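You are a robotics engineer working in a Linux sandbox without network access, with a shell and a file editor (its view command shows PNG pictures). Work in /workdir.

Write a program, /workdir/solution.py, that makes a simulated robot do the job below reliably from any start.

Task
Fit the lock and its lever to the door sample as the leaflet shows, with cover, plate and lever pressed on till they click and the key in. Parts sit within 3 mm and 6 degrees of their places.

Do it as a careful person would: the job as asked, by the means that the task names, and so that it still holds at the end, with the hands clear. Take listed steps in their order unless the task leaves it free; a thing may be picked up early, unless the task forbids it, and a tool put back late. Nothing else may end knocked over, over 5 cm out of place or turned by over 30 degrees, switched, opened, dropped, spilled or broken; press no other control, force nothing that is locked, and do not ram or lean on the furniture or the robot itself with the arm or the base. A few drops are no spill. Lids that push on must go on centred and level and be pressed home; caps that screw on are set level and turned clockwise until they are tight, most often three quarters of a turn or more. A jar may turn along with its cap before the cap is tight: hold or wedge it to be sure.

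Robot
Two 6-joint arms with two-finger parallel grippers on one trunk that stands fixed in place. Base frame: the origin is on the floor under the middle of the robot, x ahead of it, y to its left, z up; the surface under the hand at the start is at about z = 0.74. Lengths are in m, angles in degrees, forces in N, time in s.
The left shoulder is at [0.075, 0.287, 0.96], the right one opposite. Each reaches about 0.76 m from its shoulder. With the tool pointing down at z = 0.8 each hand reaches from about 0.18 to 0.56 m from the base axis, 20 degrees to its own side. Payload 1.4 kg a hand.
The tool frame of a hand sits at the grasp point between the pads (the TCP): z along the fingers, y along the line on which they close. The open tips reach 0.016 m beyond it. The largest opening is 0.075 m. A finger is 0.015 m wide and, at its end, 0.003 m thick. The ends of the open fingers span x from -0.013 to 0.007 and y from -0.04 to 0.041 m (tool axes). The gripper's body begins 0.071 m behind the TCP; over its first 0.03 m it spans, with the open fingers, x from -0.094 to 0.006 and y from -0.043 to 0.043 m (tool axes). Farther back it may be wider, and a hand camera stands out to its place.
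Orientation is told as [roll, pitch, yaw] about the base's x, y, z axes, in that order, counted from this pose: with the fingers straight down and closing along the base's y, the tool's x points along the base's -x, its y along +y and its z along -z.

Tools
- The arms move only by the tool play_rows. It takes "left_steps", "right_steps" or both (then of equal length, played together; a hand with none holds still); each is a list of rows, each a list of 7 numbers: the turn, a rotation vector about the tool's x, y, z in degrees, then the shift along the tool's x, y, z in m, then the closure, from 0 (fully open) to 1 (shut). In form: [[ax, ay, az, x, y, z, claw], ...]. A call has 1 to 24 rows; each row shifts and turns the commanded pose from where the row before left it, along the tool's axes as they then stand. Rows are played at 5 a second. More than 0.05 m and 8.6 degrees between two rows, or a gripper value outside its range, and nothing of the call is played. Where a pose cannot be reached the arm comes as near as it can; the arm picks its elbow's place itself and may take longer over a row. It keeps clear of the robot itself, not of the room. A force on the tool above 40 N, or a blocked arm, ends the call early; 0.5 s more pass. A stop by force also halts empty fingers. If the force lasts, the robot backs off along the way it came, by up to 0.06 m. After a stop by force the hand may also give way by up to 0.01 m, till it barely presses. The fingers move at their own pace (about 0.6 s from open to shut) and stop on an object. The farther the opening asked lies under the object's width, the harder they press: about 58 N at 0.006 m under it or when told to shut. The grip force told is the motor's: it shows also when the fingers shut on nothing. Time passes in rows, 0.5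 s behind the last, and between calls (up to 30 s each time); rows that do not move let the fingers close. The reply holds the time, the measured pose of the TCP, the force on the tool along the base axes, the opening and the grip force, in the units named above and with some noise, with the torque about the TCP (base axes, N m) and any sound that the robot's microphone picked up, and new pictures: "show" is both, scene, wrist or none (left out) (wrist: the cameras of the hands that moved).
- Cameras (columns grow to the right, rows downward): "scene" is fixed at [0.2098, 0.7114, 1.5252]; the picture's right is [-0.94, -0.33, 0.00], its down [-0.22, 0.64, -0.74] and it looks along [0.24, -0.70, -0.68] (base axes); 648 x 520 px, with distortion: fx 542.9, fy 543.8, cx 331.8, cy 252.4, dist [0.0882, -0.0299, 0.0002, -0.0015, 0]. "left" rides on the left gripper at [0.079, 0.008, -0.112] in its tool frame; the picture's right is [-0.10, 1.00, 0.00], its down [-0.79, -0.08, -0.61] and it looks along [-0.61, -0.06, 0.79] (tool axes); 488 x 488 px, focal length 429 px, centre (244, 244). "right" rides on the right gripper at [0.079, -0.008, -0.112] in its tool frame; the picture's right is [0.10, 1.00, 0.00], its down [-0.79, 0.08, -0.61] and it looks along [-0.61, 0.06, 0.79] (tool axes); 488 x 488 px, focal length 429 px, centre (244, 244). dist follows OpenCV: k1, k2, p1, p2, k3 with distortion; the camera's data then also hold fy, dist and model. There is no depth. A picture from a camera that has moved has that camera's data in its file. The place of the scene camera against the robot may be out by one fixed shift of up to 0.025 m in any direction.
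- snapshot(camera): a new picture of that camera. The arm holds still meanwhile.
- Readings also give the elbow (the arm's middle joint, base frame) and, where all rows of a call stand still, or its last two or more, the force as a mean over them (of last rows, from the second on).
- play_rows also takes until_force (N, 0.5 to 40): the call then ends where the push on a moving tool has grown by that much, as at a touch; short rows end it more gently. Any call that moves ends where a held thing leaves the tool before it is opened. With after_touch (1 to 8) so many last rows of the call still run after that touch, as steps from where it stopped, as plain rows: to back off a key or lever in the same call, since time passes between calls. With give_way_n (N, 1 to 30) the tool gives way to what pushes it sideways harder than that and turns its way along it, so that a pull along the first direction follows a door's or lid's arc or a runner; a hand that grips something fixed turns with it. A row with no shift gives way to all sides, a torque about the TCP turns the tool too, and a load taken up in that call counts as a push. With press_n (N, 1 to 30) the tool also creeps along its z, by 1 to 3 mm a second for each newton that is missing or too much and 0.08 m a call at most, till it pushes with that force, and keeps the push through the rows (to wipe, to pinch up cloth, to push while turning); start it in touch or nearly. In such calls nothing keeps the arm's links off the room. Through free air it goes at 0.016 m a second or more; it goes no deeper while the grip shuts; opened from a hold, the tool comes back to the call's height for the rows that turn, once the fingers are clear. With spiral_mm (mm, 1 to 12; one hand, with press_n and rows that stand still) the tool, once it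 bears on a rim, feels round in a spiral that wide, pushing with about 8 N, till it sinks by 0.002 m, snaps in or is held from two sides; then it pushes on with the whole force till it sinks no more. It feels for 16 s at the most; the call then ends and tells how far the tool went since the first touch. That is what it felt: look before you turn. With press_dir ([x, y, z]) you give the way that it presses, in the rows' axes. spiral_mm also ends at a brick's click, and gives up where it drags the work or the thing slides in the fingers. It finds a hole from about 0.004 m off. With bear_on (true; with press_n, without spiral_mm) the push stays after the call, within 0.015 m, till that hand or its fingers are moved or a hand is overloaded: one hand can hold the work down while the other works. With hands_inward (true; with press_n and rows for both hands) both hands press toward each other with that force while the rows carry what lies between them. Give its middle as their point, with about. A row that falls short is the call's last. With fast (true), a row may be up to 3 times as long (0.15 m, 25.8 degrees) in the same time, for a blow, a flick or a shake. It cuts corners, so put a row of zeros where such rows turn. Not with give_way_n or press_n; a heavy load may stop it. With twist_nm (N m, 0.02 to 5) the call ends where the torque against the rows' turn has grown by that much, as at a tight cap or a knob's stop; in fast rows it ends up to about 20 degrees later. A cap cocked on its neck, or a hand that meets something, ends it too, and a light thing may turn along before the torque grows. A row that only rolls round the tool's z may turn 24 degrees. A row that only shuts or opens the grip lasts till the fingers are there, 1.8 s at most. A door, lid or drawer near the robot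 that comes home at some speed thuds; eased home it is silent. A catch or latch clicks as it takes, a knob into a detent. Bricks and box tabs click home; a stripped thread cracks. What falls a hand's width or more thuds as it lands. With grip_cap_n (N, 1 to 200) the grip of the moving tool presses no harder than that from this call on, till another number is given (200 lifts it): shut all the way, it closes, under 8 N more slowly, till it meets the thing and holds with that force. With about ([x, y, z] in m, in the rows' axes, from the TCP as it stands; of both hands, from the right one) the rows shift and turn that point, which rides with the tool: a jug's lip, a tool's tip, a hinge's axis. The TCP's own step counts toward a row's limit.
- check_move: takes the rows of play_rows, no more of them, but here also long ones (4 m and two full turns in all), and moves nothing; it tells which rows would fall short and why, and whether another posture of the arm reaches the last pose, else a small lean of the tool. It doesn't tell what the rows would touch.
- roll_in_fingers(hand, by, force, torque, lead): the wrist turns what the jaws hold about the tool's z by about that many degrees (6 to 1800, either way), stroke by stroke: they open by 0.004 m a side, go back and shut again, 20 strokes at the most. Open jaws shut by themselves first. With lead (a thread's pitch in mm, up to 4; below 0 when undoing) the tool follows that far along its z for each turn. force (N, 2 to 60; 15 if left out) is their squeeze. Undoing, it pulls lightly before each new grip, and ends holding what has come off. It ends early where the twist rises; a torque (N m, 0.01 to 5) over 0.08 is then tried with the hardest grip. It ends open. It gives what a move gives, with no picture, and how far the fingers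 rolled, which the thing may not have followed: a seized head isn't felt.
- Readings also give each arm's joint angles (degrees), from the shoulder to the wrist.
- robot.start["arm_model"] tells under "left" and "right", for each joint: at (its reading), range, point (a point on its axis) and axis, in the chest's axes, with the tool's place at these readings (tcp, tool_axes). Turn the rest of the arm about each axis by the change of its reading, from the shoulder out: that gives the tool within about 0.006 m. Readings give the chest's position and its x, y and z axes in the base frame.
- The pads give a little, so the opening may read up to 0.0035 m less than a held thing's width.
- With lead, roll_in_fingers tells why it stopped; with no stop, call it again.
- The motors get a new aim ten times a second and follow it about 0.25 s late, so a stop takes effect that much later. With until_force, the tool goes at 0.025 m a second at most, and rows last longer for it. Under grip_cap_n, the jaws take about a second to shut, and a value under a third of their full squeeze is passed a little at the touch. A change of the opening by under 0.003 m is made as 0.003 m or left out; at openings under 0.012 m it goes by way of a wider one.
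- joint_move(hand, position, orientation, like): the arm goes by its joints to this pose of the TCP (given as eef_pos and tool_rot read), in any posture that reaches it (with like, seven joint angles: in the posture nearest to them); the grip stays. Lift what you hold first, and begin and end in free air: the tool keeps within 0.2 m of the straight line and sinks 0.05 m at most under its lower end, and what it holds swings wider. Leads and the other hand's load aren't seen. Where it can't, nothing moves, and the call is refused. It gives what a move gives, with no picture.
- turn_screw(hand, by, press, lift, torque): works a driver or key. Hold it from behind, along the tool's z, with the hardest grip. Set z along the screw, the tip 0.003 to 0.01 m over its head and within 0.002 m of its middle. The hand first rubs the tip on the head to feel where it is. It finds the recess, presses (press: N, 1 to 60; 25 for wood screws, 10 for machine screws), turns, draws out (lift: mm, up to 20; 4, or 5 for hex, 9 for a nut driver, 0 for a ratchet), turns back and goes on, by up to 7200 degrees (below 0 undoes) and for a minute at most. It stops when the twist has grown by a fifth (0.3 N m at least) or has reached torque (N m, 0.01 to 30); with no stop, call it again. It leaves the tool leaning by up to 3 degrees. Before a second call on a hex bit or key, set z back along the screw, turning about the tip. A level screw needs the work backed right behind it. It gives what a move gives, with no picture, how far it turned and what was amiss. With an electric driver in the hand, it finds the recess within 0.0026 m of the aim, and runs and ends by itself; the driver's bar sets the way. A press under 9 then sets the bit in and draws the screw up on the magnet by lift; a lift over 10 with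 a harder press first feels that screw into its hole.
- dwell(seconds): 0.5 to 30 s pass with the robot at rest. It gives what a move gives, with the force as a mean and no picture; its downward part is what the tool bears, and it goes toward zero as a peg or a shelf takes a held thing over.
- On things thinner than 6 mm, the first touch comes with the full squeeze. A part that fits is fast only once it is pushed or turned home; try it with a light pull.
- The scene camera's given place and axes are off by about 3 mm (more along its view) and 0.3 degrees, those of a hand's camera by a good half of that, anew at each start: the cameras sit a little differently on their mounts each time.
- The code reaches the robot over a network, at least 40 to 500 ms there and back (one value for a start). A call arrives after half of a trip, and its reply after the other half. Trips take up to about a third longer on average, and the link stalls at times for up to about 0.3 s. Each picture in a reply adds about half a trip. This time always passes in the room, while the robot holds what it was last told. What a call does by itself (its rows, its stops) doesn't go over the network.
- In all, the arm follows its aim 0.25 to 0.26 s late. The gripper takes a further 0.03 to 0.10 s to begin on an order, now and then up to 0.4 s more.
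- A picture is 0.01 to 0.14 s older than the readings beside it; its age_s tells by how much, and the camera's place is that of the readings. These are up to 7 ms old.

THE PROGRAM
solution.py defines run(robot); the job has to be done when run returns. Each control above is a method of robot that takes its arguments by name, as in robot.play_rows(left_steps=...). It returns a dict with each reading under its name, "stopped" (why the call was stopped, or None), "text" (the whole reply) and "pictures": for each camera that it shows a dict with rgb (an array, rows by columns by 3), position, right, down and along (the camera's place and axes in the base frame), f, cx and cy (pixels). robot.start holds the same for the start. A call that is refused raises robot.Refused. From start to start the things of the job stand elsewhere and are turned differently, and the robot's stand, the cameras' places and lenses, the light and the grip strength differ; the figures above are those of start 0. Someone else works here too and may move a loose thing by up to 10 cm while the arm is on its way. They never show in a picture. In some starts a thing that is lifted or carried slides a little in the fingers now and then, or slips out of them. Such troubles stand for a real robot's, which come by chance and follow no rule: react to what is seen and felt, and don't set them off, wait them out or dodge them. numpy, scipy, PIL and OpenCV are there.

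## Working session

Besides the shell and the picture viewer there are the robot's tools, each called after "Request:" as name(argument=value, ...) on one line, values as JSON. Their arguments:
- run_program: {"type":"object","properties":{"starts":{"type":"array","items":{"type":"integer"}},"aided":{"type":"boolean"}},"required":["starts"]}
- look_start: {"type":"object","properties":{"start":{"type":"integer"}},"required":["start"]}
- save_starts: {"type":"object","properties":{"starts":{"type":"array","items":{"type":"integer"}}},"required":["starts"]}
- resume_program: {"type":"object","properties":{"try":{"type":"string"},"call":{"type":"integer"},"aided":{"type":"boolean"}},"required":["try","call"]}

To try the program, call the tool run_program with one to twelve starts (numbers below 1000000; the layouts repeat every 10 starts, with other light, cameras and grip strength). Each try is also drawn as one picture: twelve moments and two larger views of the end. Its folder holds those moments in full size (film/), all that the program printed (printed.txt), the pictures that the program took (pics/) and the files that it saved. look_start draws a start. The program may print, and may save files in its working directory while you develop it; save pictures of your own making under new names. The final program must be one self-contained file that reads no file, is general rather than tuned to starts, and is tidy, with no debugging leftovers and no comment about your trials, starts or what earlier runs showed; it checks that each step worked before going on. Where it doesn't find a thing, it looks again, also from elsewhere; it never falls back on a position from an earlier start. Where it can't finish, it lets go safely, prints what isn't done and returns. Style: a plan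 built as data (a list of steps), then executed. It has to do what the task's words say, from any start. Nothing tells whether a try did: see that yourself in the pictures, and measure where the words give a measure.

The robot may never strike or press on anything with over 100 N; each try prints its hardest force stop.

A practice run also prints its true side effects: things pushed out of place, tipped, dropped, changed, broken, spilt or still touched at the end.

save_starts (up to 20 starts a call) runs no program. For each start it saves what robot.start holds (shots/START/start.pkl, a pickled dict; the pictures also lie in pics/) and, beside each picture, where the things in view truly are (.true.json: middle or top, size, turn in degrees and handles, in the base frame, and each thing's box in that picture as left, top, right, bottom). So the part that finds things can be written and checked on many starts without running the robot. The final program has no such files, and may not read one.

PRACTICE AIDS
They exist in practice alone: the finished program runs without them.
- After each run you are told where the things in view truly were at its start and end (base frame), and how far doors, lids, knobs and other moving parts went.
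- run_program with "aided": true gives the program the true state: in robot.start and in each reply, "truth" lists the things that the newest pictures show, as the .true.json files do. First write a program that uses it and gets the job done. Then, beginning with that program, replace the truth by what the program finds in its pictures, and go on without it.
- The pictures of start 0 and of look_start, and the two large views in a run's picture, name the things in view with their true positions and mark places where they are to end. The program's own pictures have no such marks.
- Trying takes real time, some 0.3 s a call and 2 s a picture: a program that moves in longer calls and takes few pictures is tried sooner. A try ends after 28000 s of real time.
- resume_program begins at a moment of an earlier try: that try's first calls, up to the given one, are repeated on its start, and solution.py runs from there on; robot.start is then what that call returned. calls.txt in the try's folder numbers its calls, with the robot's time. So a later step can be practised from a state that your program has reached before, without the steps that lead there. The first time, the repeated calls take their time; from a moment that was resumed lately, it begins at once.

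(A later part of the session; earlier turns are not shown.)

```bash
cd /workdir && cat src/d_vision.py src/e_belief.py
```

```text
# ---------------------------------------------------------------- pictures

class Picture:
    """A hand camera's picture with its edge strengths and the shapes that block part of it."""

    def __init__(self, data):
        self.rgb = data["rgb"]
        self.focal = data["f"]
        self.centre = np.array([data["cx"], data["cy"]]) - 0.5
        self.size = np.array(self.rgb.shape[1::-1])
        self.blockers = []
        self.smooth = cv2.GaussianBlur(self.rgb.astype(np.float32), (0, 0), 0.7)
        self.level = cv2.GaussianBlur(self.smooth.mean(2), (0, 0), 4) + 25
        dx, dy = (cv2.Sobel(self.smooth, -1, *k, scale=1 / 8) / self.level[..., None] for k in ((1, 0), (0, 1)))
        self.slopes = dx, dy
        self.faint = max(0.012, 1.6 * np.median(np.sqrt((dx * dx + dy * dy).sum(2))[:170]))
        self.fields = {}
        red, green, blue = np.log(cv2.GaussianBlur(self.smooth, (0, 0), 1) + 8).transpose(2, 0, 1)
        warmth, yellow = red - blue, 1.5 * green - 0.5 * red - blue
        cool = np.clip(np.median(warmth[:170]), 0.27, 0.48) - warmth
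        yellow -= np.clip(np.median(yellow[:170]), 0.1, 0.22)
        self.tints = np.clip(np.dstack([cool / 0.33, (yellow - 0.1) / 0.15, (red - green - 0.6) / 0.3]), 0, 1)
        brass = ((yellow > 0.15) & (self.level > 55)).astype(np.uint8)
        self.paints = {"grey": (cool > 0.12) & (self.level > 70), "any": np.ones(cool.shape, bool),
                       "brass": cv2.dilate(brass, np.ones((5, 5), np.uint8)) > 0}

    def at(self, values, pixels):
        """The values under these pixels, with 0 outside the picture."""
        whole = np.clip(pixels + 0.5, 0, self.size - 1).astype(np.int32)
        return values[whole[..., 1], whole[..., 0]] * (np.abs(whole - pixels).max(-1) < 1)

    def pixels(self, points):
        return self.centre + self.focal * points[..., :2] / np.maximum(points[..., 2:], 0.01)

    def field(self, blur):
        """Per pixel: the edges' doubled direction and the way in which it gets brighter, both bounded."""
        if blur not in self.fields:
            dx, dy = self.slopes
            power = (dx * dx + dy * dy).sum(2) + (2 * self.faint) ** 2
            rise = 1 / np.sqrt(3 * (power + (4 * self.faint) ** 2))
            planes = [(dx * dx - dy * dy).sum(2) / power, 2 * (dx * dy).sum(2) / power,
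                      dx.sum(2) * rise, dy.sum(2) * rise]
            self.fields[blur] = cv2.GaussianBlur(np.dstack(planes).astype(np.float32), (0, 0), blur)
        return self.fields[blur]

    def unblocked(self, points, blockers=()):
        """Which points, given in the camera's frame, are in the picture and not behind something."""
        pixels = self.pixels(points)
        free = (points[:, 2] > 0.03) & (pixels > 3).all(1) & (pixels < self.size - 4).all(1)
        for shape, place, grow in [*self.blockers, *blockers]:
            back = inv(place)
            free[free] = ~shape.hides(carry(back, points[free]), back[:3, 3], grow)
        return free

    def open_pixels(self, blockers=()):
        """Which pixels look past the fingers and these shapes."""
        rows, columns = np.mgrid[0:self.size[1]:4, 0:self.size[0]:4] + 2.0
        rays = np.c_[(np.c_[columns.ravel(), rows.ravel()] - self.centre) / self.focal, np.ones(rows.size)]
        return self.unblocked(2 * rays, blockers).reshape(rows.shape).repeat(4, 0).repeat(4, 1)

    def project(self, shape, place, blockers=(), clip=True):
        """Points, pixels, edge normals and shades of a shape that stands at `place` in the camera's frame."""
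        eye = inv(place)[:3, 3]
        edges = shape.seen_from(eye)
        if not shape.hollow:
            edges = edges[~shape.hides(edges[:, :3], eye)]
        if clip:
            edges = edges[self.unblocked(carry(place, edges[:, :3]), blockers)]
        pixels = self.pixels(carry(place, edges[:, :3]))
        along = unit(self.pixels(carry(place, edges[:, :3] + 1e-4 * edges[:, 3:6])) - pixels + 1e-12)
        return edges[:, :3], pixels, np.c_[along[:, 1], -along[:, 0]], edges[:, 6]

    def crossings(self, pixels, normals, shades, reach, most=5):
        """Offsets and strengths of the strongest edges that lie across each normal, within reach."""
        steps = np.arange(-reach - 1, reach + 1.01, 0.5)
        along = np.c_[-normals[:, 1], normals[:, 0]]
        profile = 0
        for k in (-1.5, 0, 1.5):
            grid = ((pixels + k * along)[:, None] + steps[None, :, None] * normals[:, None]).astype(np.float32)
            profile = profile + cv2.remap(self.smooth, grid, None, cv2.INTER_CUBIC, borderMode=cv2.BORDER_REPLICATE)
        level = self.level[pixels[:, 1].astype(int), pixels[:, 0].astype(int)]
        slope = (profile[:, 2:] - profile[:, :-2]) / (3 * level[:, None, None])
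        size = np.linalg.norm(slope, axis=2)
        before, here, after = size[:, :-2], size[:, 1:-1], size[:, 2:]
        peak = (here > after) & (here >= before) & ~((shades[:, None] > 0) & (slope[:, 1:-1].sum(2) > 0))
        offsets = steps[2:-2] + 0.25 * (before - after) / np.minimum(before - 2 * here + after, -1e-9)
        order = np.argsort(-here * peak, axis=1)[:, :most]
        here, peak, offsets = (np.take_along_axis(v, order, 1) for v in (here, peak, offsets))
        strength = peak * here ** 2 / (here ** 2 + (1.5 * self.faint) ** 2) * (0.75 + 0.25 * here / (here + 0.1))
        return np.where(peak, offsets, 0), strength


class Fit:
    """Where a shape stands in a camera's frame, how well its edges agree, and what they tell."""

    def __init__(self, place, matches=(), shades=(), information=np.zeros((6, 6)), pull=np.zeros(6), depth_error=0 * Z):
        self.place, self.count = place, len(matches)
        self.quality = np.mean(matches) if self.count else 0.0
        self.merit = self.count * (self.quality - 0.35)
        holes = np.compress(shades, matches)
        self.holes = holes.mean() if len(holes) >= 10 else None
        noise = spread(0.12, 0.06) + np.pad(np.outer(depth_error, depth_error), (0, 3))
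        temper = np.linalg.inv(np.eye(6) + information @ noise)
        self.information, self.pull = temper @ information, temper @ pull

    def good(self, quality=0.42, count=30):
        return self.quality >= quality and self.count >= count

    def __repr__(self):
        return "%.2f/%d" % (self.quality, self.count) + ("" if self.holes is None else "/%.2f" % self.holes)


def pixel_slopes(picture, place, points, normals):
    """How far each edge point moves along its normal as the shape shifts and turns in its own frame."""
    seen = carry(place, points)
    pull = picture.focal / seen[:, 2:] * np.c_[normals, -(normals * seen[:, :2]).sum(1) / seen[:, 2]]
    pull = pull @ place[:3, :3]
    return np.c_[pull, np.cross(points, pull)]


def refine(picture, shape, start, expected, stiffness, blockers=(), reach=6.0):
    """Draws a shape onto the picture's edges, first loosely, then tightly, held by a prior pose."""
    place = start
    for reach, widths in ((reach, np.geomspace(reach / 2, 1.0, 6)), (3.0, (1.0, 0.8, 0.6, 0.5, 0.5))):
        points, pixels, normals, shades = picture.project(shape, place, blockers)
        if len(points) < 8:
            return Fit(place)
        offsets, strength = picture.crossings(pixels, normals, shades, reach)
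        for width in widths:
            misses = offsets - ((picture.pixels(carry(place, points)) - pixels) * normals).sum(1)[:, None]
            likely = strength * np.exp(-0.5 * (misses / width) ** 2)
            share = likely / (likely.sum(1, keepdims=True) + 0.12)
            slopes = pixel_slopes(picture, place, points, normals)
            scale = 1 / (2.0 * width) ** 2
            information = scale * (slopes.T * share.sum(1)) @ slopes
            pull = scale * slopes.T @ (share * misses).sum(1) - stiffness @ six_of(inv(expected) @ place)
            place = place @ nudge(np.linalg.solve(information + stiffness, pull))
    matches = (strength * np.exp(-0.5 * (misses / 0.7) ** 2)).max(1)
    depth_error = (points.mean(0) - inv(place)[:3, 3]) * 0.3 / np.linalg.norm(pixels.std(0))
    return Fit(place, matches, shades, information, stiffness @ six_of(inv(expected) @ place), depth_error)


def spread(shift_mm, turn_degrees):
    """The covariance of a pose with these standard deviations along and about its axes."""
    return np.diag(np.r_[np.broadcast_to(shift_mm, 3) * MM, np.radians(np.broadcast_to(turn_degrees, 3))] ** 2)


def agreement(picture, blur, pixels, normals, shades, free):
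    """The mean agreement of edge samples with the picture, for many placings at once."""
    columns, rows = (np.clip(pixels[..., k] + 0.5, 0, picture.size[k] - 1).astype(np.int32) for k in (0, 1))
    nx, ny = normals[..., 0], normals[..., 1]
    weights = np.stack([nx * nx - ny * ny, 2 * nx * ny, -1.5 * nx * shades, -1.5 * ny * shades], -1)
    values = np.einsum("...k,...k->...", picture.field(blur)[rows, columns], weights.astype(np.float32))
    visible = picture.at(free, pixels)
    return (values * visible).sum(-1) / np.maximum(visible.sum(-1), 0.7 * len(shades))


def likely_moves(sights, covariance):
    """The small moves of a shape, drawn from a covariance, that bring its edges best onto those of the pictures.

    Each sight holds a picture, the shape's place in that camera's frame and what `project` gives for it.
    """
    random, root, draws = np.random.default_rng(0), np.linalg.cholesky(covariance), np.zeros((1, 6))
    for size, blur in ((1.2, 3.0), (0.5, 2.0), (0.25, 1.2), (0.12, 1.2)):
        draws = np.repeat(draws, 900 // len(draws), 0)
        draws = draws + size * random.normal(size=draws.shape)
        moves, score = draws @ root.T, -0.001 * (draws ** 2).sum(1)
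        turns = Rotation.from_rotvec(moves[:, 3:]).as_matrix().transpose(0, 2, 1)
        for picture, place, (points, _, normals, shades) in sights:
            keep = slice(None, None, max(1, len(points) * len(sights) // 110))
            pixels = picture.pixels(carry(place, points[keep] @ turns + moves[:, None, :3]))
            score += agreement(picture, blur, pixels, normals[keep], shades[keep], picture.paints["any"]) / len(sights)
        draws = draws[np.argsort(-score)[:15]]
    return [nudge(root @ draw) for draw in draws]


def fit_near(picture, shape, expected, covariance, blockers=(), tries=4):
    """The best fit of a shape near an expected pose. Starts are drawn from the pose's covariance."""
    stiffness = np.linalg.inv(covariance)
    points, _, normals, _ = edges = picture.project(shape, expected, blockers)
    if len(points) < 8:
        return Fit(expected)
    slopes = pixel_slopes(picture, expected, points, normals)
    reach = np.sqrt(np.mean(np.einsum("ij,jk,ik->i", slopes, covariance, slopes)))
    starts = [expected]
    if reach > 1.5:
        starts += [expected @ move for move in likely_moves([(picture, expected, edges)], covariance)[:tries - 1]]
    fits = [refine(picture, shape, start, expected, stiffness, blockers, np.clip(2 * reach, 3, 7) if k == 0 else 4.0)
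            for k, start in enumerate(starts)]

    def merit(fit):
        off = six_of(inv(expected) @ fit.place)
        return fit.quality * min(1, fit.count / (0.8 * len(points))) - 0.002 * off @ stiffness @ off
    return max(fits, key=merit)


def sweep(picture, camera, kind, area, most=4):
    """Likely poses on the table of a kind of thing, anywhere in the area (x0, x1, y0, y1)."""
    free, back = picture.open_pixels(), inv(camera)
    tile = 20 * kind.step
    grid = np.stack(np.meshgrid(*[(np.arange(20) - 9.5) * kind.step] * 2, [0.0]), -1).reshape(-1, 3)
    found = []
    for x in np.arange(area[0] + tile / 2, area[1] + tile / 2, tile):
        for y in np.arange(area[2] + tile / 2, area[3] + tile / 2, tile):
            probes = carry(back, grid[:, None] + carry(kind.resting, kind.probes) + (x, y, 0))
            fitting = picture.at(picture.paints[kind.paint] & free, picture.pixels(probes)).mean(1) >= 0.7
            if not fitting.any():
                continue
            offsets = grid[fitting]
            blur = float(np.clip(np.round(kind.step * picture.focal / probes[..., 2].mean() * 1.2) / 2, 1, 4))
            for yaw in kind.yaws:
                place = flat(x, y, 0, yaw) @ kind.resting
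                points, _, normals, shades = picture.project(kind.shape, back @ place, clip=False)
                keep = slice(None, None, max(1, len(points) // 70))
                seen = carry(back @ place, points[keep])[None] + (offsets @ back[:3, :3].T)[:, None]
                score = agreement(picture, blur, picture.pixels(seen), normals[keep], shades[keep], free)
                found.append((score.max() * np.sqrt(blur), shifted(place, offsets[score.argmax()])))
    found.sort(key=lambda entry: -entry[0])
    best = []
    for _, place in found[:60]:
        if len(best) < most and all(np.dot(apart(place, other), (100, 0.05)) > 1.2 for other in best):
            best.append(place)
    return best


# ---------------------------------------------------------------- arms and beliefs

HANDS = ("left", "right")
TABLE = 0.74
STIFFNESS = np.array([80, 80, 80, 10, 10, 10.0])
FLEX = 1 / 12


def read_pose(reply, hand):
    axes = Rotation.from_euler("xyz", reply[hand + "_tool_rot"], degrees=True).as_matrix()
    return pose(reply[hand + "_eef_pos"], axes @ np.diag([-1.0, 1, -1]))


def camera_pose(data):
    return pose(data["position"], Rotation.from_matrix(np.c_[data["right"], data["down"], data["along"]]).as_matrix())


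class Chain:
    """An arm's geometry: a swivel, three parallel joints, and two wrist joints whose axes meet."""

    def __init__(self, start, hand):
        model, moving = start["arm_model"][hand], [0, 1, 3, 4, 5, 6]
        at, points, axes = (np.array(model[key], float)[moving] for key in ("at", "point", "axis"))
        self.limits = np.array(model["range"], float)[moving]
        self.limits[0] = np.sort(-axes[0, 2] * self.limits[0])
        self.base = start["chest position"] + np.r_[points[0, :2], points[1, 2]]
        self.shoulder = np.linalg.norm(points[1, :2] - points[0, :2])
        wrist = points[4] + axes[4] * ((points[5] - points[4]) @ axes[4])
        self.lengths = np.linalg.norm(np.diff([*points[1:4], wrist], axis=0), axis=1)
        forearm = (points[3] - points[2]) @ turn(Z, axes[0, 2] * at[0])
        self.bend = np.degrees(np.arctan2(forearm[0], forearm[2])) - at[1] - at[2]
        self.tip = np.array(model["tool_axes"]) @ (model["tcp"] - wrist)

    def links(self, q):
        """The tool's pose, and for each joint a point on its axis and that axis."""
        swivel = turn(Z, -q[0])
        angles = np.radians(np.cumsum(q[1:4]) + (0, self.bend, 0))
        steps = self.lengths[:, None] * (np.sin(angles)[:, None] * swivel[:, 0] + np.cos(angles)[:, None] * Z)
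        points = self.base + np.cumsum([0 * Z, self.shoulder * swivel[:, 0], *steps, 0 * Z], axis=0)
        pitched = swivel @ rot(Y * angles[2])
        axes = pitched @ turn(X, 90 - q[4]) @ turn(Z, -q[5])
        lines = np.array([-Z, *[swivel[:, 1]] * 3, -pitched[:, 0], -axes[:, 2]])
        return pose(points[5] + axes @ self.tip, axes), points, lines

    def tool(self, q):
        return self.links(q)[0]

    def own_weight(self, q):
        """The torques that the arm's own weight puts on its joints."""
        tool, points, lines = self.links(q)
        middles = [*(points[1:4] + points[2:5]) / 2, carry(tool, (-0.03, 0, -0.1))]
        return sum(np.cross(lines, middle - points) @ -Z * weight * (np.arange(6) < joints)
                   for middle, weight, joints in zip(middles, (9.8, 8.8, 4.9, 8.8), (2, 3, 4, 6)))

    def slopes(self, q):
        """How the tool shifts and turns in its own frame per radian of each joint."""
        tool, points, lines = self.links(q)
        return np.c_[np.cross(lines, tool[:3, 3] - points) @ tool[:3, :3], lines @ tool[:3, :3]].T

    def joints(self, tool):
        """The joint angles for a tool pose, or for many. Out of reach, the elbow's angle lies below its range."""
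        x, y, z = (tool[..., :3, 3] - tool[..., :3, :3] @ self.tip - self.base).T
        swivel, columns = -np.arctan2(y, x), tool[..., :3, :3].T
        ahead = np.cos(swivel) * columns[:, 0] - np.sin(swivel) * columns[:, 1]
        aside = np.sin(swivel) * columns[:, 0] + np.cos(swivel) * columns[:, 1]
        pitch = np.arctan2(ahead[2], columns[2, 2]) % (2 * np.pi)
        out = np.hypot(x, y) - self.shoulder - self.lengths[2] * np.sin(pitch)
        up = z - self.lengths[2] * np.cos(pitch)
        upper, lower = self.lengths[:2]
        cosine = (out ** 2 + up ** 2 - upper ** 2 - lower ** 2) / (2 * upper * lower)
        elbow = np.arccos(np.clip(cosine, -1, 1)) - 10 * np.maximum(cosine - 1, 0) - (cosine > 1)
        lift = np.arctan2(out, up) - np.arctan2(lower * np.sin(elbow), upper + lower * np.cos(elbow))
        side, roll = np.arcsin(np.clip(aside[2], -1, 1)), -np.arctan2(aside[0], aside[1])
        return np.degrees([swivel, lift, elbow, pitch - lift - elbow, side, roll]).T + (0, 0, -self.bend, self.bend, 90, 0)

    def margin(self, q):
        """Degrees left to the nearest joint limit; a nearly straight elbow counts as one."""
        nearest = np.minimum(q - self.limits[:, 0], self.limits[:, 1] - q).min(-1)
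        return np.minimum(nearest, (q[..., 2] + self.bend - 22) / 2)


def adjoint(a):
    """Carries a small shift and turn from the frame `a` to the frame that it is given in."""
    result = np.kron(np.eye(2), a[:3, :3])
    result[:3, 3:] = np.cross(a[:3, 3], a[:3, :3].T).T
    return result


class Belief:
    """A Kalman filter over the arms' errors and a tree of poses: cameras and things hang on parents.

    Each arm has a lasting error per joint and a passing one, which fades as the arm moves. Beyond
    what the motors read, the links have backlash and flex by a share of what the motors give.
    """

    LASTING = np.radians([1.0, 1.5, 1.5, 2.5, 2.5, 2.5])
    PASSING = np.radians([0.07, 0.07, 0.08, 0.13, 0.13, 0.13])
    BACKLASH = np.array([0.12, 0.02, 0, 0, 0.05, 0.02])

    def __init__(self, start):
        self.chains = {hand: Chain(start, hand) for hand in HANDS}
        self.q, self.errors, self.mounts, self.parent, self.local, self.slot = {}, {}, {}, {}, {}, {}
        self.cov = np.zeros((0, 0))
        self.give = {hand: np.zeros(6) for hand in HANDS}
        for hand in HANDS:
            self.q[hand] = self.chains[hand].joints(read_pose(start, hand))
            self.errors[hand] = np.zeros(12)
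            self.extend(hand, np.diag(np.r_[self.LASTING, self.PASSING] ** 2))
            self.mounts[hand] = inv(read_pose(start, hand)) @ camera_pose(start["pictures"][hand])
            self.put(hand + " camera", hand, self.mounts[hand], spread((1.6, 1.6, 3), 0.2))

    def extend(self, name, cov):
        self.slot[name] = slice(len(self.cov), len(self.cov) + len(cov))
        self.cov = np.pad(self.cov, (0, len(cov)))
        self.cov[self.slot[name], self.slot[name]] = cov

    def put(self, name, parent, local, cov):
        """Forgets what was known of a thing and sets it anew."""
        if name not in self.slot:
            self.extend(name, cov)
        rows = self.slot[name]
        self.cov[rows], self.cov[:, rows] = 0, 0
        self.cov[rows, rows] = cov
        self.parent[name], self.local[name] = parent, local

    def loosen(self, name, cov):
        self.cov[self.slot[name], self.slot[name]] += cov

    def hang(self, name, parent):
        """Gives a thing another parent where it stands."""
        self.local[name], slopes = self.between(parent, name)
        change = np.eye(len(self.cov))
        change[self.slot[name]] = slopes
        self.cov = change @ self.cov @ change.T
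        self.parent[name] = parent

    def moved(self, hand, read, trail=0.0):
        """Takes in a new reading of the tool's pose; `trail` tells from which side the joints came."""
        q, before = self.chains[hand].joints(read), self.q[hand]
        q = np.clip(np.where(np.abs(q - before) > 1, q - trail, before), q - self.BACKLASH, q + self.BACKLASH)
        way = np.abs(q - before).max()
        keep = np.exp(-(way / 25) ** 0.7) if way > 0.1 else 1.0
        scale = np.ones(len(self.cov))
        scale[self.slot[hand]][6:] = keep
        self.cov *= np.outer(scale, scale)
        self.loosen(hand, np.diag(np.r_[self.PASSING ** 2 * way / 400, self.PASSING ** 2 * (1 - keep ** 2)]))
        self.errors[hand][6:] *= keep
        self.q[hand] = q

    def offsets(self, hand, q):
        """True less read joint angles in degrees, for an unloaded arm at about these joints."""
        return np.degrees(self.errors[hand][:6] + self.errors[hand][6:] + FLEX * self.chains[hand].own_weight(q) / STIFFNESS)

    def joints(self, hand):
        return self.q[hand] + self.offsets(hand, self.q[hand]) - FLEX * self.give[hand]

    def place(self, name):
        if name in HANDS:
            return self.chains[name].tool(self.joints(name))
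        return np.eye(4) if name == "room" else self.place(self.parent[name]) @ self.local[name]

    def slopes(self, name):
        result = np.zeros((6, len(self.cov)))
        if name in HANDS:
            result[:, self.slot[name]] = np.tile(self.chains[name].slopes(self.joints(name)), 2)
        elif name != "room":
            result = adjoint(inv(self.local[name])) @ self.slopes(self.parent[name])
            result[:, self.slot[name]] += np.eye(6)
        return result

    def between(self, frame, name):
        """A thing's pose in another's frame, and its slopes with respect to the filter's state."""
        place = inv(self.place(frame)) @ self.place(name)
        return place, self.slopes(name) - adjoint(inv(place)) @ self.slopes(frame)

    def expect(self, frame, name):
        place, slopes = self.between(frame, name)
        return place, slopes @ self.cov @ slopes.T

    def learn(self, frame, name, place, information, pull=np.zeros(6)):
        """Takes in a measured pose of a thing in a frame; `pull` is the evidence's slope at that pose."""
        total = np.zeros(len(self.cov))
        for _ in range(3):
            now, slopes = self.between(frame, name)
            gain = self.cov @ slopes.T @ np.linalg.inv(np.eye(6) + information @ slopes @ self.cov @ slopes.T)
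            step = gain @ (pull + information @ (six_of(inv(now) @ place) + slopes @ total)) - total
            total += step
            for key, rows in self.slot.items():
                if key in HANDS:
                    self.errors[key] += step[rows]
                else:
                    self.local[key] = self.local[key] @ nudge(step[rows])
        self.cov -= gain @ information @ slopes @ self.cov
        self.cov = (self.cov + self.cov.T) / 2

    def surprise(self, frame, name, fit):
        """The squared number of standard deviations by which a fit departs from what was expected."""
        now, cov = self.expect(frame, name)
        pull = fit.pull + fit.information @ six_of(inv(now) @ fit.place)
        information = fit.information + np.linalg.inv(spread(300, 100))
        return pull @ np.linalg.solve(information + information @ cov @ information, pull)
```

```bash
cd /workdir && cat src/f_eyes.py src/g_arms.py
```

```text
# ---------------------------------------------------------------- finding and following things

class Kind:
    """A thing that rests on the table: its shape and height, and how it is looked for."""

    def __init__(self, shape, height, yaws=(0,), step=0.002, paint="any", probes=((0, 0, 0),), least=(0.6, 90)):
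        self.shape, self.resting, self.yaws, self.step = shape, pose(height * MM * Z), yaws, step
        self.paint, self.probes, self.least = paint, np.array(probes) * MM, least


def kinds():
    ring = [(21, 0, 0), (0, 21, 0), (-21, 0, 0), (0, -21, 0)]
    return {
        "door": Kind(door_with_mortise(), 65.5, range(-20, 21, 4), 0.004, least=(0.6, 250)),
        "holder": Kind(holder_shape(), 30, range(-48, 49, 4), 0.004, least=(0.62, 150)),
        "lock": Kind(lock_shape(), 31, range(-48, 49, 4), 0.004, "grey", [(-10, -35, 7)], (0.62, 220)),
        "cylinder": Kind(cylinder_shape(), 68, range(0, 360, 20), 0.002, "brass", [(0, 0, -5), (0, 0, -30)], (0.56, 100)),
        "plate": Kind(plate_shape(), 8.9, range(0, 360, 20), 0.002, "grey", ring, (0.7, 110)),
        "cover": Kind(cover_shape(), 8.9, (0,), 0.002, "grey", ring, (0.74, 90)),
    }


BENCH = (0.16, 0.78, -0.64, 0.64)


class Eyes:
    """Fits the things' shapes to the hand cameras' pictures and keeps the belief up to date."""

    def __init__(self, start):
        self.belief = Belief(start)
        self.kinds = kinds()
        self.shapes = {}
        self.opening = {hand: start[hand + "_gripper_width"] for hand in HANDS}
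        self.belief.put("table", "room", pose(TABLE * Z), spread((0, 0, 3), (0.3, 0.8, 0)))
        self.add("platform", platform_shape(), "room", np.eye(4), spread(0, 0))

    def open_picture(self, hand, data):
        picture = Picture(data)
        picture.hand, picture.camera = hand, hand + " camera"
        picture.read = camera_pose(data) @ inv(self.belief.mounts[hand])
        picture.blockers = [(finger_shape(self.opening[hand]), inv(self.belief.local[picture.camera]), 1.5 * MM)]
        self.belief.moved(hand, picture.read)
        return picture

    def blockers(self, picture, name):
        back = inv(self.belief.place(picture.camera))
        other = HANDS[picture.hand == "left"]
        found = [(shape, back @ self.belief.place(key), -0.6 * MM) for key, shape in self.shapes.items() if key != name]
        return found + [(hand_shape(round(self.opening[other] / 0.002) * 0.002), back @ self.belief.place(other), 2 * MM)]

    def see_fingers(self, picture):
        """Learns from the fingers' edges how the camera sits on its hand."""
        shape = finger_shape(self.opening[picture.hand])
        shape.solids = []
        blockers, picture.blockers = picture.blockers, []
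        expected, cov = self.belief.expect(picture.camera, picture.hand)
        fit = fit_near(picture, shape, expected, 2 * cov + spread(0.3, 0.05), tries=8)
        picture.blockers = blockers
        if fit.good(0.68):
            self.belief.learn(picture.camera, picture.hand, fit.place, fit.information, fit.pull)
        return fit

    def see(self, picture, name, doubts=(spread(0.5, 0.3),), quality=0.45, count=30):
        """Fits a thing near where it is believed to be, with growing doubts about that.

        Gives the fit, or None if the thing isn't seen there.
        """
        expected, cov = self.belief.expect(picture.camera, name)
        shape, blockers = self.shapes[name], self.blockers(picture, name)
        if len(picture.project(shape, expected, blockers)[0]) < 0.8 * count:
            return None
        fit, doubt = fit_near(picture, shape, expected, 2 * cov + doubts[0], blockers), doubts[0]
        for wider in doubts[1:]:
            if not fit.good(0.68, count):
                other = fit_near(picture, shape, expected, 2 * cov + wider, blockers, 7)
                if other.merit - 0.3 * max(fit.count - other.count, 0) > fit.merit + 5 + 0.055 * fit.count:
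                    fit, doubt = other, wider
        surprise = self.belief.surprise(picture.camera, name, fit)
        note(picture, name, fit, surprise)
        if not fit.good(quality, count):
            return None
        if surprise > 30 or doubt is not doubts[0]:
            self.belief.loosen(name, doubt)
        self.belief.learn(picture.camera, name, fit.place, fit.information, fit.pull)
        return fit

    def candidates(self, picture, name, area=BENCH):
        """Fits of a thing at the likeliest places on the table, best first."""
        kind = self.kinds[name]
        table, cov = self.belief.expect(picture.camera, "table")
        found = []
        for place in sweep(picture, inv(table), kind, area):
            spin = 0.5 * (kind.yaws[1] - kind.yaws[0]) if len(kind.yaws) > 1 else 0.1
            slopes = adjoint(inv(place))
            slopes[[0, 1, 5]] = 0
            doubt = slopes @ cov @ slopes.T + spread((kind.step / MM, kind.step / MM, 1), (0.3, 0.3, spin))
            doubt += np.linalg.norm(doubt[2, 2]) * np.diag([0.5, 0.5, 0, 0, 0, 0])
            found.append(fit_near(picture, kind.shape, table @ place, doubt, self.blockers(picture, name)))
        found.sort(key=lambda fit: -fit.quality * min(1, fit.count / 80))
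        if found and found[0].good(0.35):
            doubt = spread(1.5, (1, 1, spin / 2) if kind.step > 0.003 else (0.2, 0.2, spin / 2))
            again = fit_near(picture, kind.shape, found[0].place, doubt, self.blockers(picture, name), tries=6)
            if again.quality > found[0].quality + 0.02:
                found[0] = again
        return found

    def convincing(self, name, fit):
        holes = name == "cylinder" or (fit.holes or 0) > 0.66
        return fit.good(*self.kinds[name].least) and holes

    def add(self, name, shape, parent, local, cov):
        self.belief.put(name, parent, local, cov)
        self.shapes[name] = shape

    def settle(self, picture, name, fit):
        """Takes a fit as the first sight of a thing that rests on the table."""
        kind = self.kinds[name]
        place = self.belief.between("table", picture.camera)[0] @ fit.place
        resting = flat(*place[:2, 3], 0, yaw_of(place)) @ kind.resting
        self.add(name, kind.shape, "table", resting, spread((40, 40, 1.5 if name == "door" else 0.4), (0.1, 0.1, 5)))
        self.belief.learn(picture.camera, name, fit.place, fit.information, fit.pull)


def note(*what):
    pass


# ---------------------------------------------------------------- moving

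class Setback(Exception):
    """A step did not go as it should."""


class Missing(Setback):
    """A thing is not where it was believed to be."""


class Moved(Setback):
    """A thing was found away from where it was believed to be."""


def downward(azimuth, lean):
    """Tool axes with level closing: straight down, leaned forward by some degrees, turned to an azimuth."""
    return turn(Z, azimuth) @ turn(Y, -lean) @ np.diag([-1.0, 1, -1])


def eased(count):
    """Shares of a way for rows that start and stop gently."""
    t = np.arange(1, count + 1) / count
    return t - 0.6 * np.sin(2 * np.pi * t) / (2 * np.pi)


class Arms:
    """Moves the hands to true poses along ways that are clear of all that is known.

    The joints are springs with friction. So an arm's aim leads its joints by what its load and
    the wanted push bend them, by a learnt bias and by the play that friction leaves.
    """

    OPEN = 0.075
    PLAY = np.array([0.35, 0.65, 0.55, 0.6, 0.6, 0.45])
    TRAIL = np.array([0.2, 0.3, 0.12, 0.2, 0.28, 0.2])

    def __init__(self, robot, eyes):
        self.robot, self.eyes, self.belief = robot, eyes, eyes.belief
        self.chains = self.belief.chains
        self.claw = {hand: 0.0 for hand in HANDS}
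        self.held = {hand: None for hand in HANDS}
        self.width = {hand: 0.0 for hand in HANDS}
        self.clicks = 0
        self.weight = {hand: (0.0, 0 * Z) for hand in HANDS}
        self.bias = {hand: np.zeros(6) for hand in HANDS}
        self.idle_bias, self.trail = dict(self.bias), dict(self.bias)
        self.push = {hand: 0 * Z for hand in HANDS}
        self.point = dict(self.push)
        self.aim = {hand: self.belief.q[hand].copy() for hand in HANDS}
        self.absorb(robot.start)

    def absorb(self, reply):
        self.reply = reply
        for hand in HANDS:
            self.belief.moved(hand, read_pose(reply, hand), self.trail[hand])
            self.belief.give[hand] = self.aim[hand] - self.belief.q[hand] - self.bias[hand]
            self.eyes.opening[hand] = reply[hand + "_gripper_width"]
        return reply

    def listen(self, reply):
        heard = " ".join(line for line in reply["text"].splitlines() if line.startswith("heard"))
        self.clicks += "snap" in heard or "click" in heard

    def send(self, hand, rows, **options):
        """Plays rows and makes sure that what was held is still there."""
        reply = self.absorb(self.robot.play_rows(**{hand + "_steps": rows}, **options))
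        self.listen(reply)
        if reply["stopped"] or "out of reach" in reply["text"]:
            self.aim[hand], self.push[hand] = self.steady(hand, self.belief.q[hand]), 0 * Z
            self.idle_bias[hand] = None
            self.absorb(reply)
        name = self.held[hand]
        if name and ("left the tool" in (reply["stopped"] or "") or self.eyes.opening[hand] < 0.4 * self.width[hand]):
            self.release(hand, "table")
            raise Missing("the %s slipped out of the fingers" % name)
        return reply

    def release(self, hand, parent):
        """Takes note that the hand no longer bears what it held."""
        self.belief.hang(self.held[hand], parent)
        self.held[hand], self.width[hand] = None, 0.0
        self.weight[hand] = 0.0, 0 * Z
        if self.idle_bias[hand] is not None:
            self.bias[hand] = self.idle_bias[hand]

    def picture(self, hand):
        reply = self.robot.snapshot(camera=hand)
        self.listen(reply)
        return self.eyes.open_picture(hand, reply["pictures"][hand])

    def as_read(self, hand, q):
        """What the joints will read in free air when they truly stand so."""
        weight, middle = self.weight[hand]
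        q = q - self.belief.offsets(hand, q)
        return q + FLEX * self.bending(hand, q, weight * Z, middle) if weight else q

    def margin(self, hand, tool):
        chain = self.chains[hand]
        return chain.margin(chain.joints(tool) - np.degrees(self.belief.errors[hand][:6]))

    def within_reach(self, hand, tool, most=10):
        """The pose leaned about its TCP as little as it takes to keep off the joints' limits."""
        across = np.cross(Z, unit((tool[:3, 3] - self.chains[hand].base) * (1, 1, 0)))
        leaned = [pose(tool[:3, 3], turn(across, lean) @ tool[:3, :3]) for lean in sorted(range(-most, most + 1), key=abs)]
        return next((option for option in leaned if self.margin(hand, option) > 4), tool)

    def bending(self, hand, q, force, point, torque=0 * Z):
        """The degrees by which the joints give when the tool bears with a force at one of its points."""
        tool, points, lines = self.chains[hand].links(q + np.degrees(self.belief.errors[hand][:6]))
        return np.degrees((np.cross(lines, carry(tool, point) - points) @ force + lines @ torque) / STIFFNESS)

    def steady(self, hand, q):
        """The aim that holds the arm at these joints in free air."""
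        weight, middle = self.weight[hand]
        return q + self.bias[hand] + self.bending(hand, q, weight * Z, middle)

    def weigh(self, hand, middle):
        """Learns the weight of what the hand carries from how far the arm sags."""
        q = self.belief.q[hand]
        per_newton = self.bending(hand, q, Z, middle) / self.PLAY
        if self.idle_bias[hand] is not None:
            sag = (self.aim[hand] - q - self.idle_bias[hand]) / self.PLAY
            self.weight[hand] = per_newton @ sag / (per_newton @ per_newton), middle
            self.bias[hand] = self.idle_bias[hand]
        return self.weight[hand][0]

    def lag(self, hand):
        return self.aim[hand] - self.steady(hand, self.belief.q[hand])

    def play(self, hand, aims, free=True):
        """Plays rows through these aims. In free air, what friction can't explain goes into the bias."""
        chain, rows, reached = self.chains[hand], [], []
        for aim in aims:
            before = reached[-1] if reached else self.aim[hand]
            aim = np.clip(aim, chain.limits[:, 0] + 1, chain.limits[:, 1] - 1)
            count = 1 + int(max(np.divide(apart(chain.tool(before), chain.tool(aim)), (0.04, 7))))
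            for a, b in zip(np.linspace(before, aim, count + 1), np.linspace(before, aim, count + 1)[1:]):
                step = six_of(inv(chain.tool(a)) @ chain.tool(b))
                rows.append([*np.degrees(step[3:]).tolist(), *step[:3].tolist(), self.claw[hand]])
                reached.append(b)
        for first in range(0, len(rows), 24):
            self.aim[hand] = reached[first:first + 24][-1]
            reply = self.send(hand, rows[first:first + 24])
            if reply["stopped"] or "out of reach" in reply["text"]:
                return reply
        if free:
            lag = self.lag(hand) - self.trail[hand]
            self.bias[hand] = self.bias[hand] + lag - 0.45 * np.clip(lag, -self.PLAY, self.PLAY)
        return reply

    def follow(self, hand, path, force=0 * Z, point=0 * Z, free=True):
        """Leads the joints along a path of readings, while a point of the tool comes to bear with a force."""
        aims, before = [], self.belief.q[hand]
        lag = self.trail[hand]
        for q, push in zip(path, np.linspace(self.push[hand], force, len(path) + 1)[1:]):
            lag = np.clip(lag + 1.5 * (q - before), -self.TRAIL, self.TRAIL)
            aims.append(self.steady(hand, q) + lag + (1 + FLEX) * self.bending(hand, q, push, point if force.any() else self.point[hand]))
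            before = q
        self.trail[hand], self.push[hand], self.point[hand] = lag, force, point
        return self.play(hand, aims, free and not force.any())

    def shove(self, hand, force):
        """Adds a force to the push for a moment."""
        harder = self.aim[hand] + (1 + FLEX) * self.bending(hand, self.belief.q[hand], force, self.point[hand])
        return self.play(hand, [harder, harder, self.aim[hand]], free=False)

    def fingers(self, hand, opening):
        self.claw[hand] = float(np.clip(1 - opening / self.OPEN, 0, 1))
        return self.play(hand, [self.aim[hand]] * 3, free=False)

    def trace(self, hand, poses, **options):
        """Goes through these poses, a row for each."""
        chain = self.chains[hand]
        path = [self.as_read(hand, chain.joints(tool)) for tool in poses]
        if min(map(chain.margin, path)) < min(chain.margin(self.belief.q[hand]), 0) - 1.5:
            raise Setback("the %s hand cannot reach where it is needed" % hand)
        return self.follow(hand, path, **options)

    def glide(self, hand, tool, pace=0.012, rows=2, **options):
        """Goes in a straight line, by about `pace` a row."""
        start = self.belief.place(hand)
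        distance, angle = apart(start, tool)
        spin = rotvec(inv(start) @ tool)
        shares = eased(rows + int(max(distance / pace, angle / 3.5)))
        poses = [shifted(start @ pose(axes=rot(t * spin)), t * (tool - start)[:3, 3]) for t in shares]
        return self.trace(hand, poses, **options)

    def reach(self, hand, tool, pace=0.012):
        """Glides through free air till the tool is about there."""
        for _ in range(4):
            distance, angle = apart(self.belief.place(hand), tool)
            if distance < 0.006 and angle < 2:
                return
            self.glide(hand, tool, pace)

    # -- room

    def bodies(self, hand, q, opening, load):
        """The shapes of an arm, and of a load given as (shape, pose in the tool), where these joints put them."""
        tool, points, lines = self.chains[hand].links(q)
        back = unit(points[2] - points[3])
        found = [(hand_shape(round(opening / 0.002) * 0.002), tool),
                 (forearm_shape(), pose(points[3], np.c_[np.cross(lines[3], back), lines[3], back]))]
        return found + ([(load[0], tool @ load[1])] if load else [])

    def load(self, hand):
        name = self.held[hand]
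        return name and (self.eyes.shapes[name], self.belief.local[name])

    def obstacles(self, hand, without=()):
        names = [name for name in self.eyes.shapes if name not in (*without, *self.held.values())]
        return [(self.eyes.shapes[name], self.belief.place(name)) for name in names]

    def other_arm(self, hand):
        other = HANDS[hand == "left"]
        return self.bodies(other, self.belief.joints(other), self.eyes.opening[other], self.load(other))

    def room(self, bodies, obstacles, table=True, limit=0.03):
        """The least room between these bodies and the obstacles, up to a limit."""
        least = limit
        for shape, place in bodies:
            if table:
                least = min(least, carry(inv(self.belief.place("table")) @ place, shape.cloud)[:, 2].min())
            least = min([least] + [gap(shape, place, *obstacle, limit) for obstacle in obstacles])
        return least

    def admits(self, hand, tool, room=0.01):
        """Whether the open hand reaches a pose and has this much room there."""
        bodies = self.bodies(hand, self.chains[hand].joints(tool), self.OPEN, self.load(hand))
        return self.margin(hand, tool) > 3 and self.room(bodies, self.obstacles(hand), limit=room) >= room

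    def up(self):
        return self.belief.place("table")[:3, 2]

    def raised(self, hand, q, degrees):
        """Joints that swing the arm up from the shoulder and keep the tool's pitch as far as they can."""
        return q + (0, -degrees, 0, min(degrees, max(self.chains[hand].limits[3, 1] - 6 - q[3], 0)), 0, 0)

    def route(self, hand, goal):
        """Joint waypoints to a goal; the way is lifted as much as it takes to be clear."""
        start = self.belief.joints(hand)
        obstacles = self.obstacles(hand) + self.other_arm(hand)
        opening = max(self.eyes.opening[hand], self.OPEN * (1 - self.claw[hand]))

        def room(q):
            return self.room(self.bodies(hand, q, opening, self.load(hand)), obstacles)
        ends = [(q, min(room(q), 0.025) - 0.003) for q in (start, goal)]
        best = (-np.inf, None)
        for first, last in ((0, 0), (6, 6), (12, 12), (18, 6), (6, 18), (20, 20), (30, 30), (42, 42)):
            way = [start, self.raised(hand, start, first), self.raised(hand, goal, last), goal]
            worst = np.inf
            for a, b in zip(way, way[1:]):
                for q in np.linspace(a, b, 2 + int(np.abs((b - a) * (1, 1, 0.7, 0.5, 0.4, 0.4)).max() / 3))[1:]:
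                    needed = min([0.022] + [near + 0.0015 * np.abs(q - end).max() for end, near in ends])
                    worst = min(worst, room(q) - needed) if worst > best[0] else worst
            if worst > best[0]:
                best = worst, way
            if worst >= 0:
                break
        if best[0] < -0.014:
            raise Setback("no clear way for the %s hand" % hand)
        return best[1]

    def travel(self, hand, tool):
        """Goes through free air by the joints. After a stop it backs off upward and sets out once more."""
        chain = self.chains[hand]
        for _ in range(2):
            way = [self.as_read(hand, q) for q in self.route(hand, chain.joints(tool))]
            fine = np.vstack([np.linspace(a, b, 40) for a, b in zip(way, way[1:])])
            poses = [chain.tool(q) for q in fine]
            costs = np.cumsum([0] + [max(np.divide(apart(a, b), (0.028, 4.8))) + 1e-9 for a, b in zip(poses, poses[1:])])
            marks = eased(2 + int(costs[-1])) * costs[-1]
            path = list(np.array([np.interp(marks, costs, column) for column in fine.T]).T)
            stopped = self.follow(hand, path + path[-1:])["stopped"]
            if not stopped:
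                return self.reach(hand, tool)
            self.rise(hand, 0.04)
        raise Setback("the %s hand was stopped on its way: %s" % (hand, stopped))

    def rise(self, hand, height):
        self.reach(hand, self.within_reach(hand, shifted(self.belief.place(hand), height * Z), 20), 0.006)

    def polar(self, hand, radius, azimuth, height, lean):
        """A tool pose by its distance from the arm's base and its azimuth, counted outward."""
        azimuth *= 1 if hand == "left" else -1
        place = self.chains[hand].base * (1, 1, 0) + turn(Z, azimuth) @ (radius, 0, TABLE + height)
        return pose(place, downward(azimuth, lean))

    def park(self, hand):
        home = self.polar(hand, 0.19, 20, 0.28, 3)
        if apart(self.belief.place(hand), home)[0] > 0.03:
            self.travel(hand, home)
```

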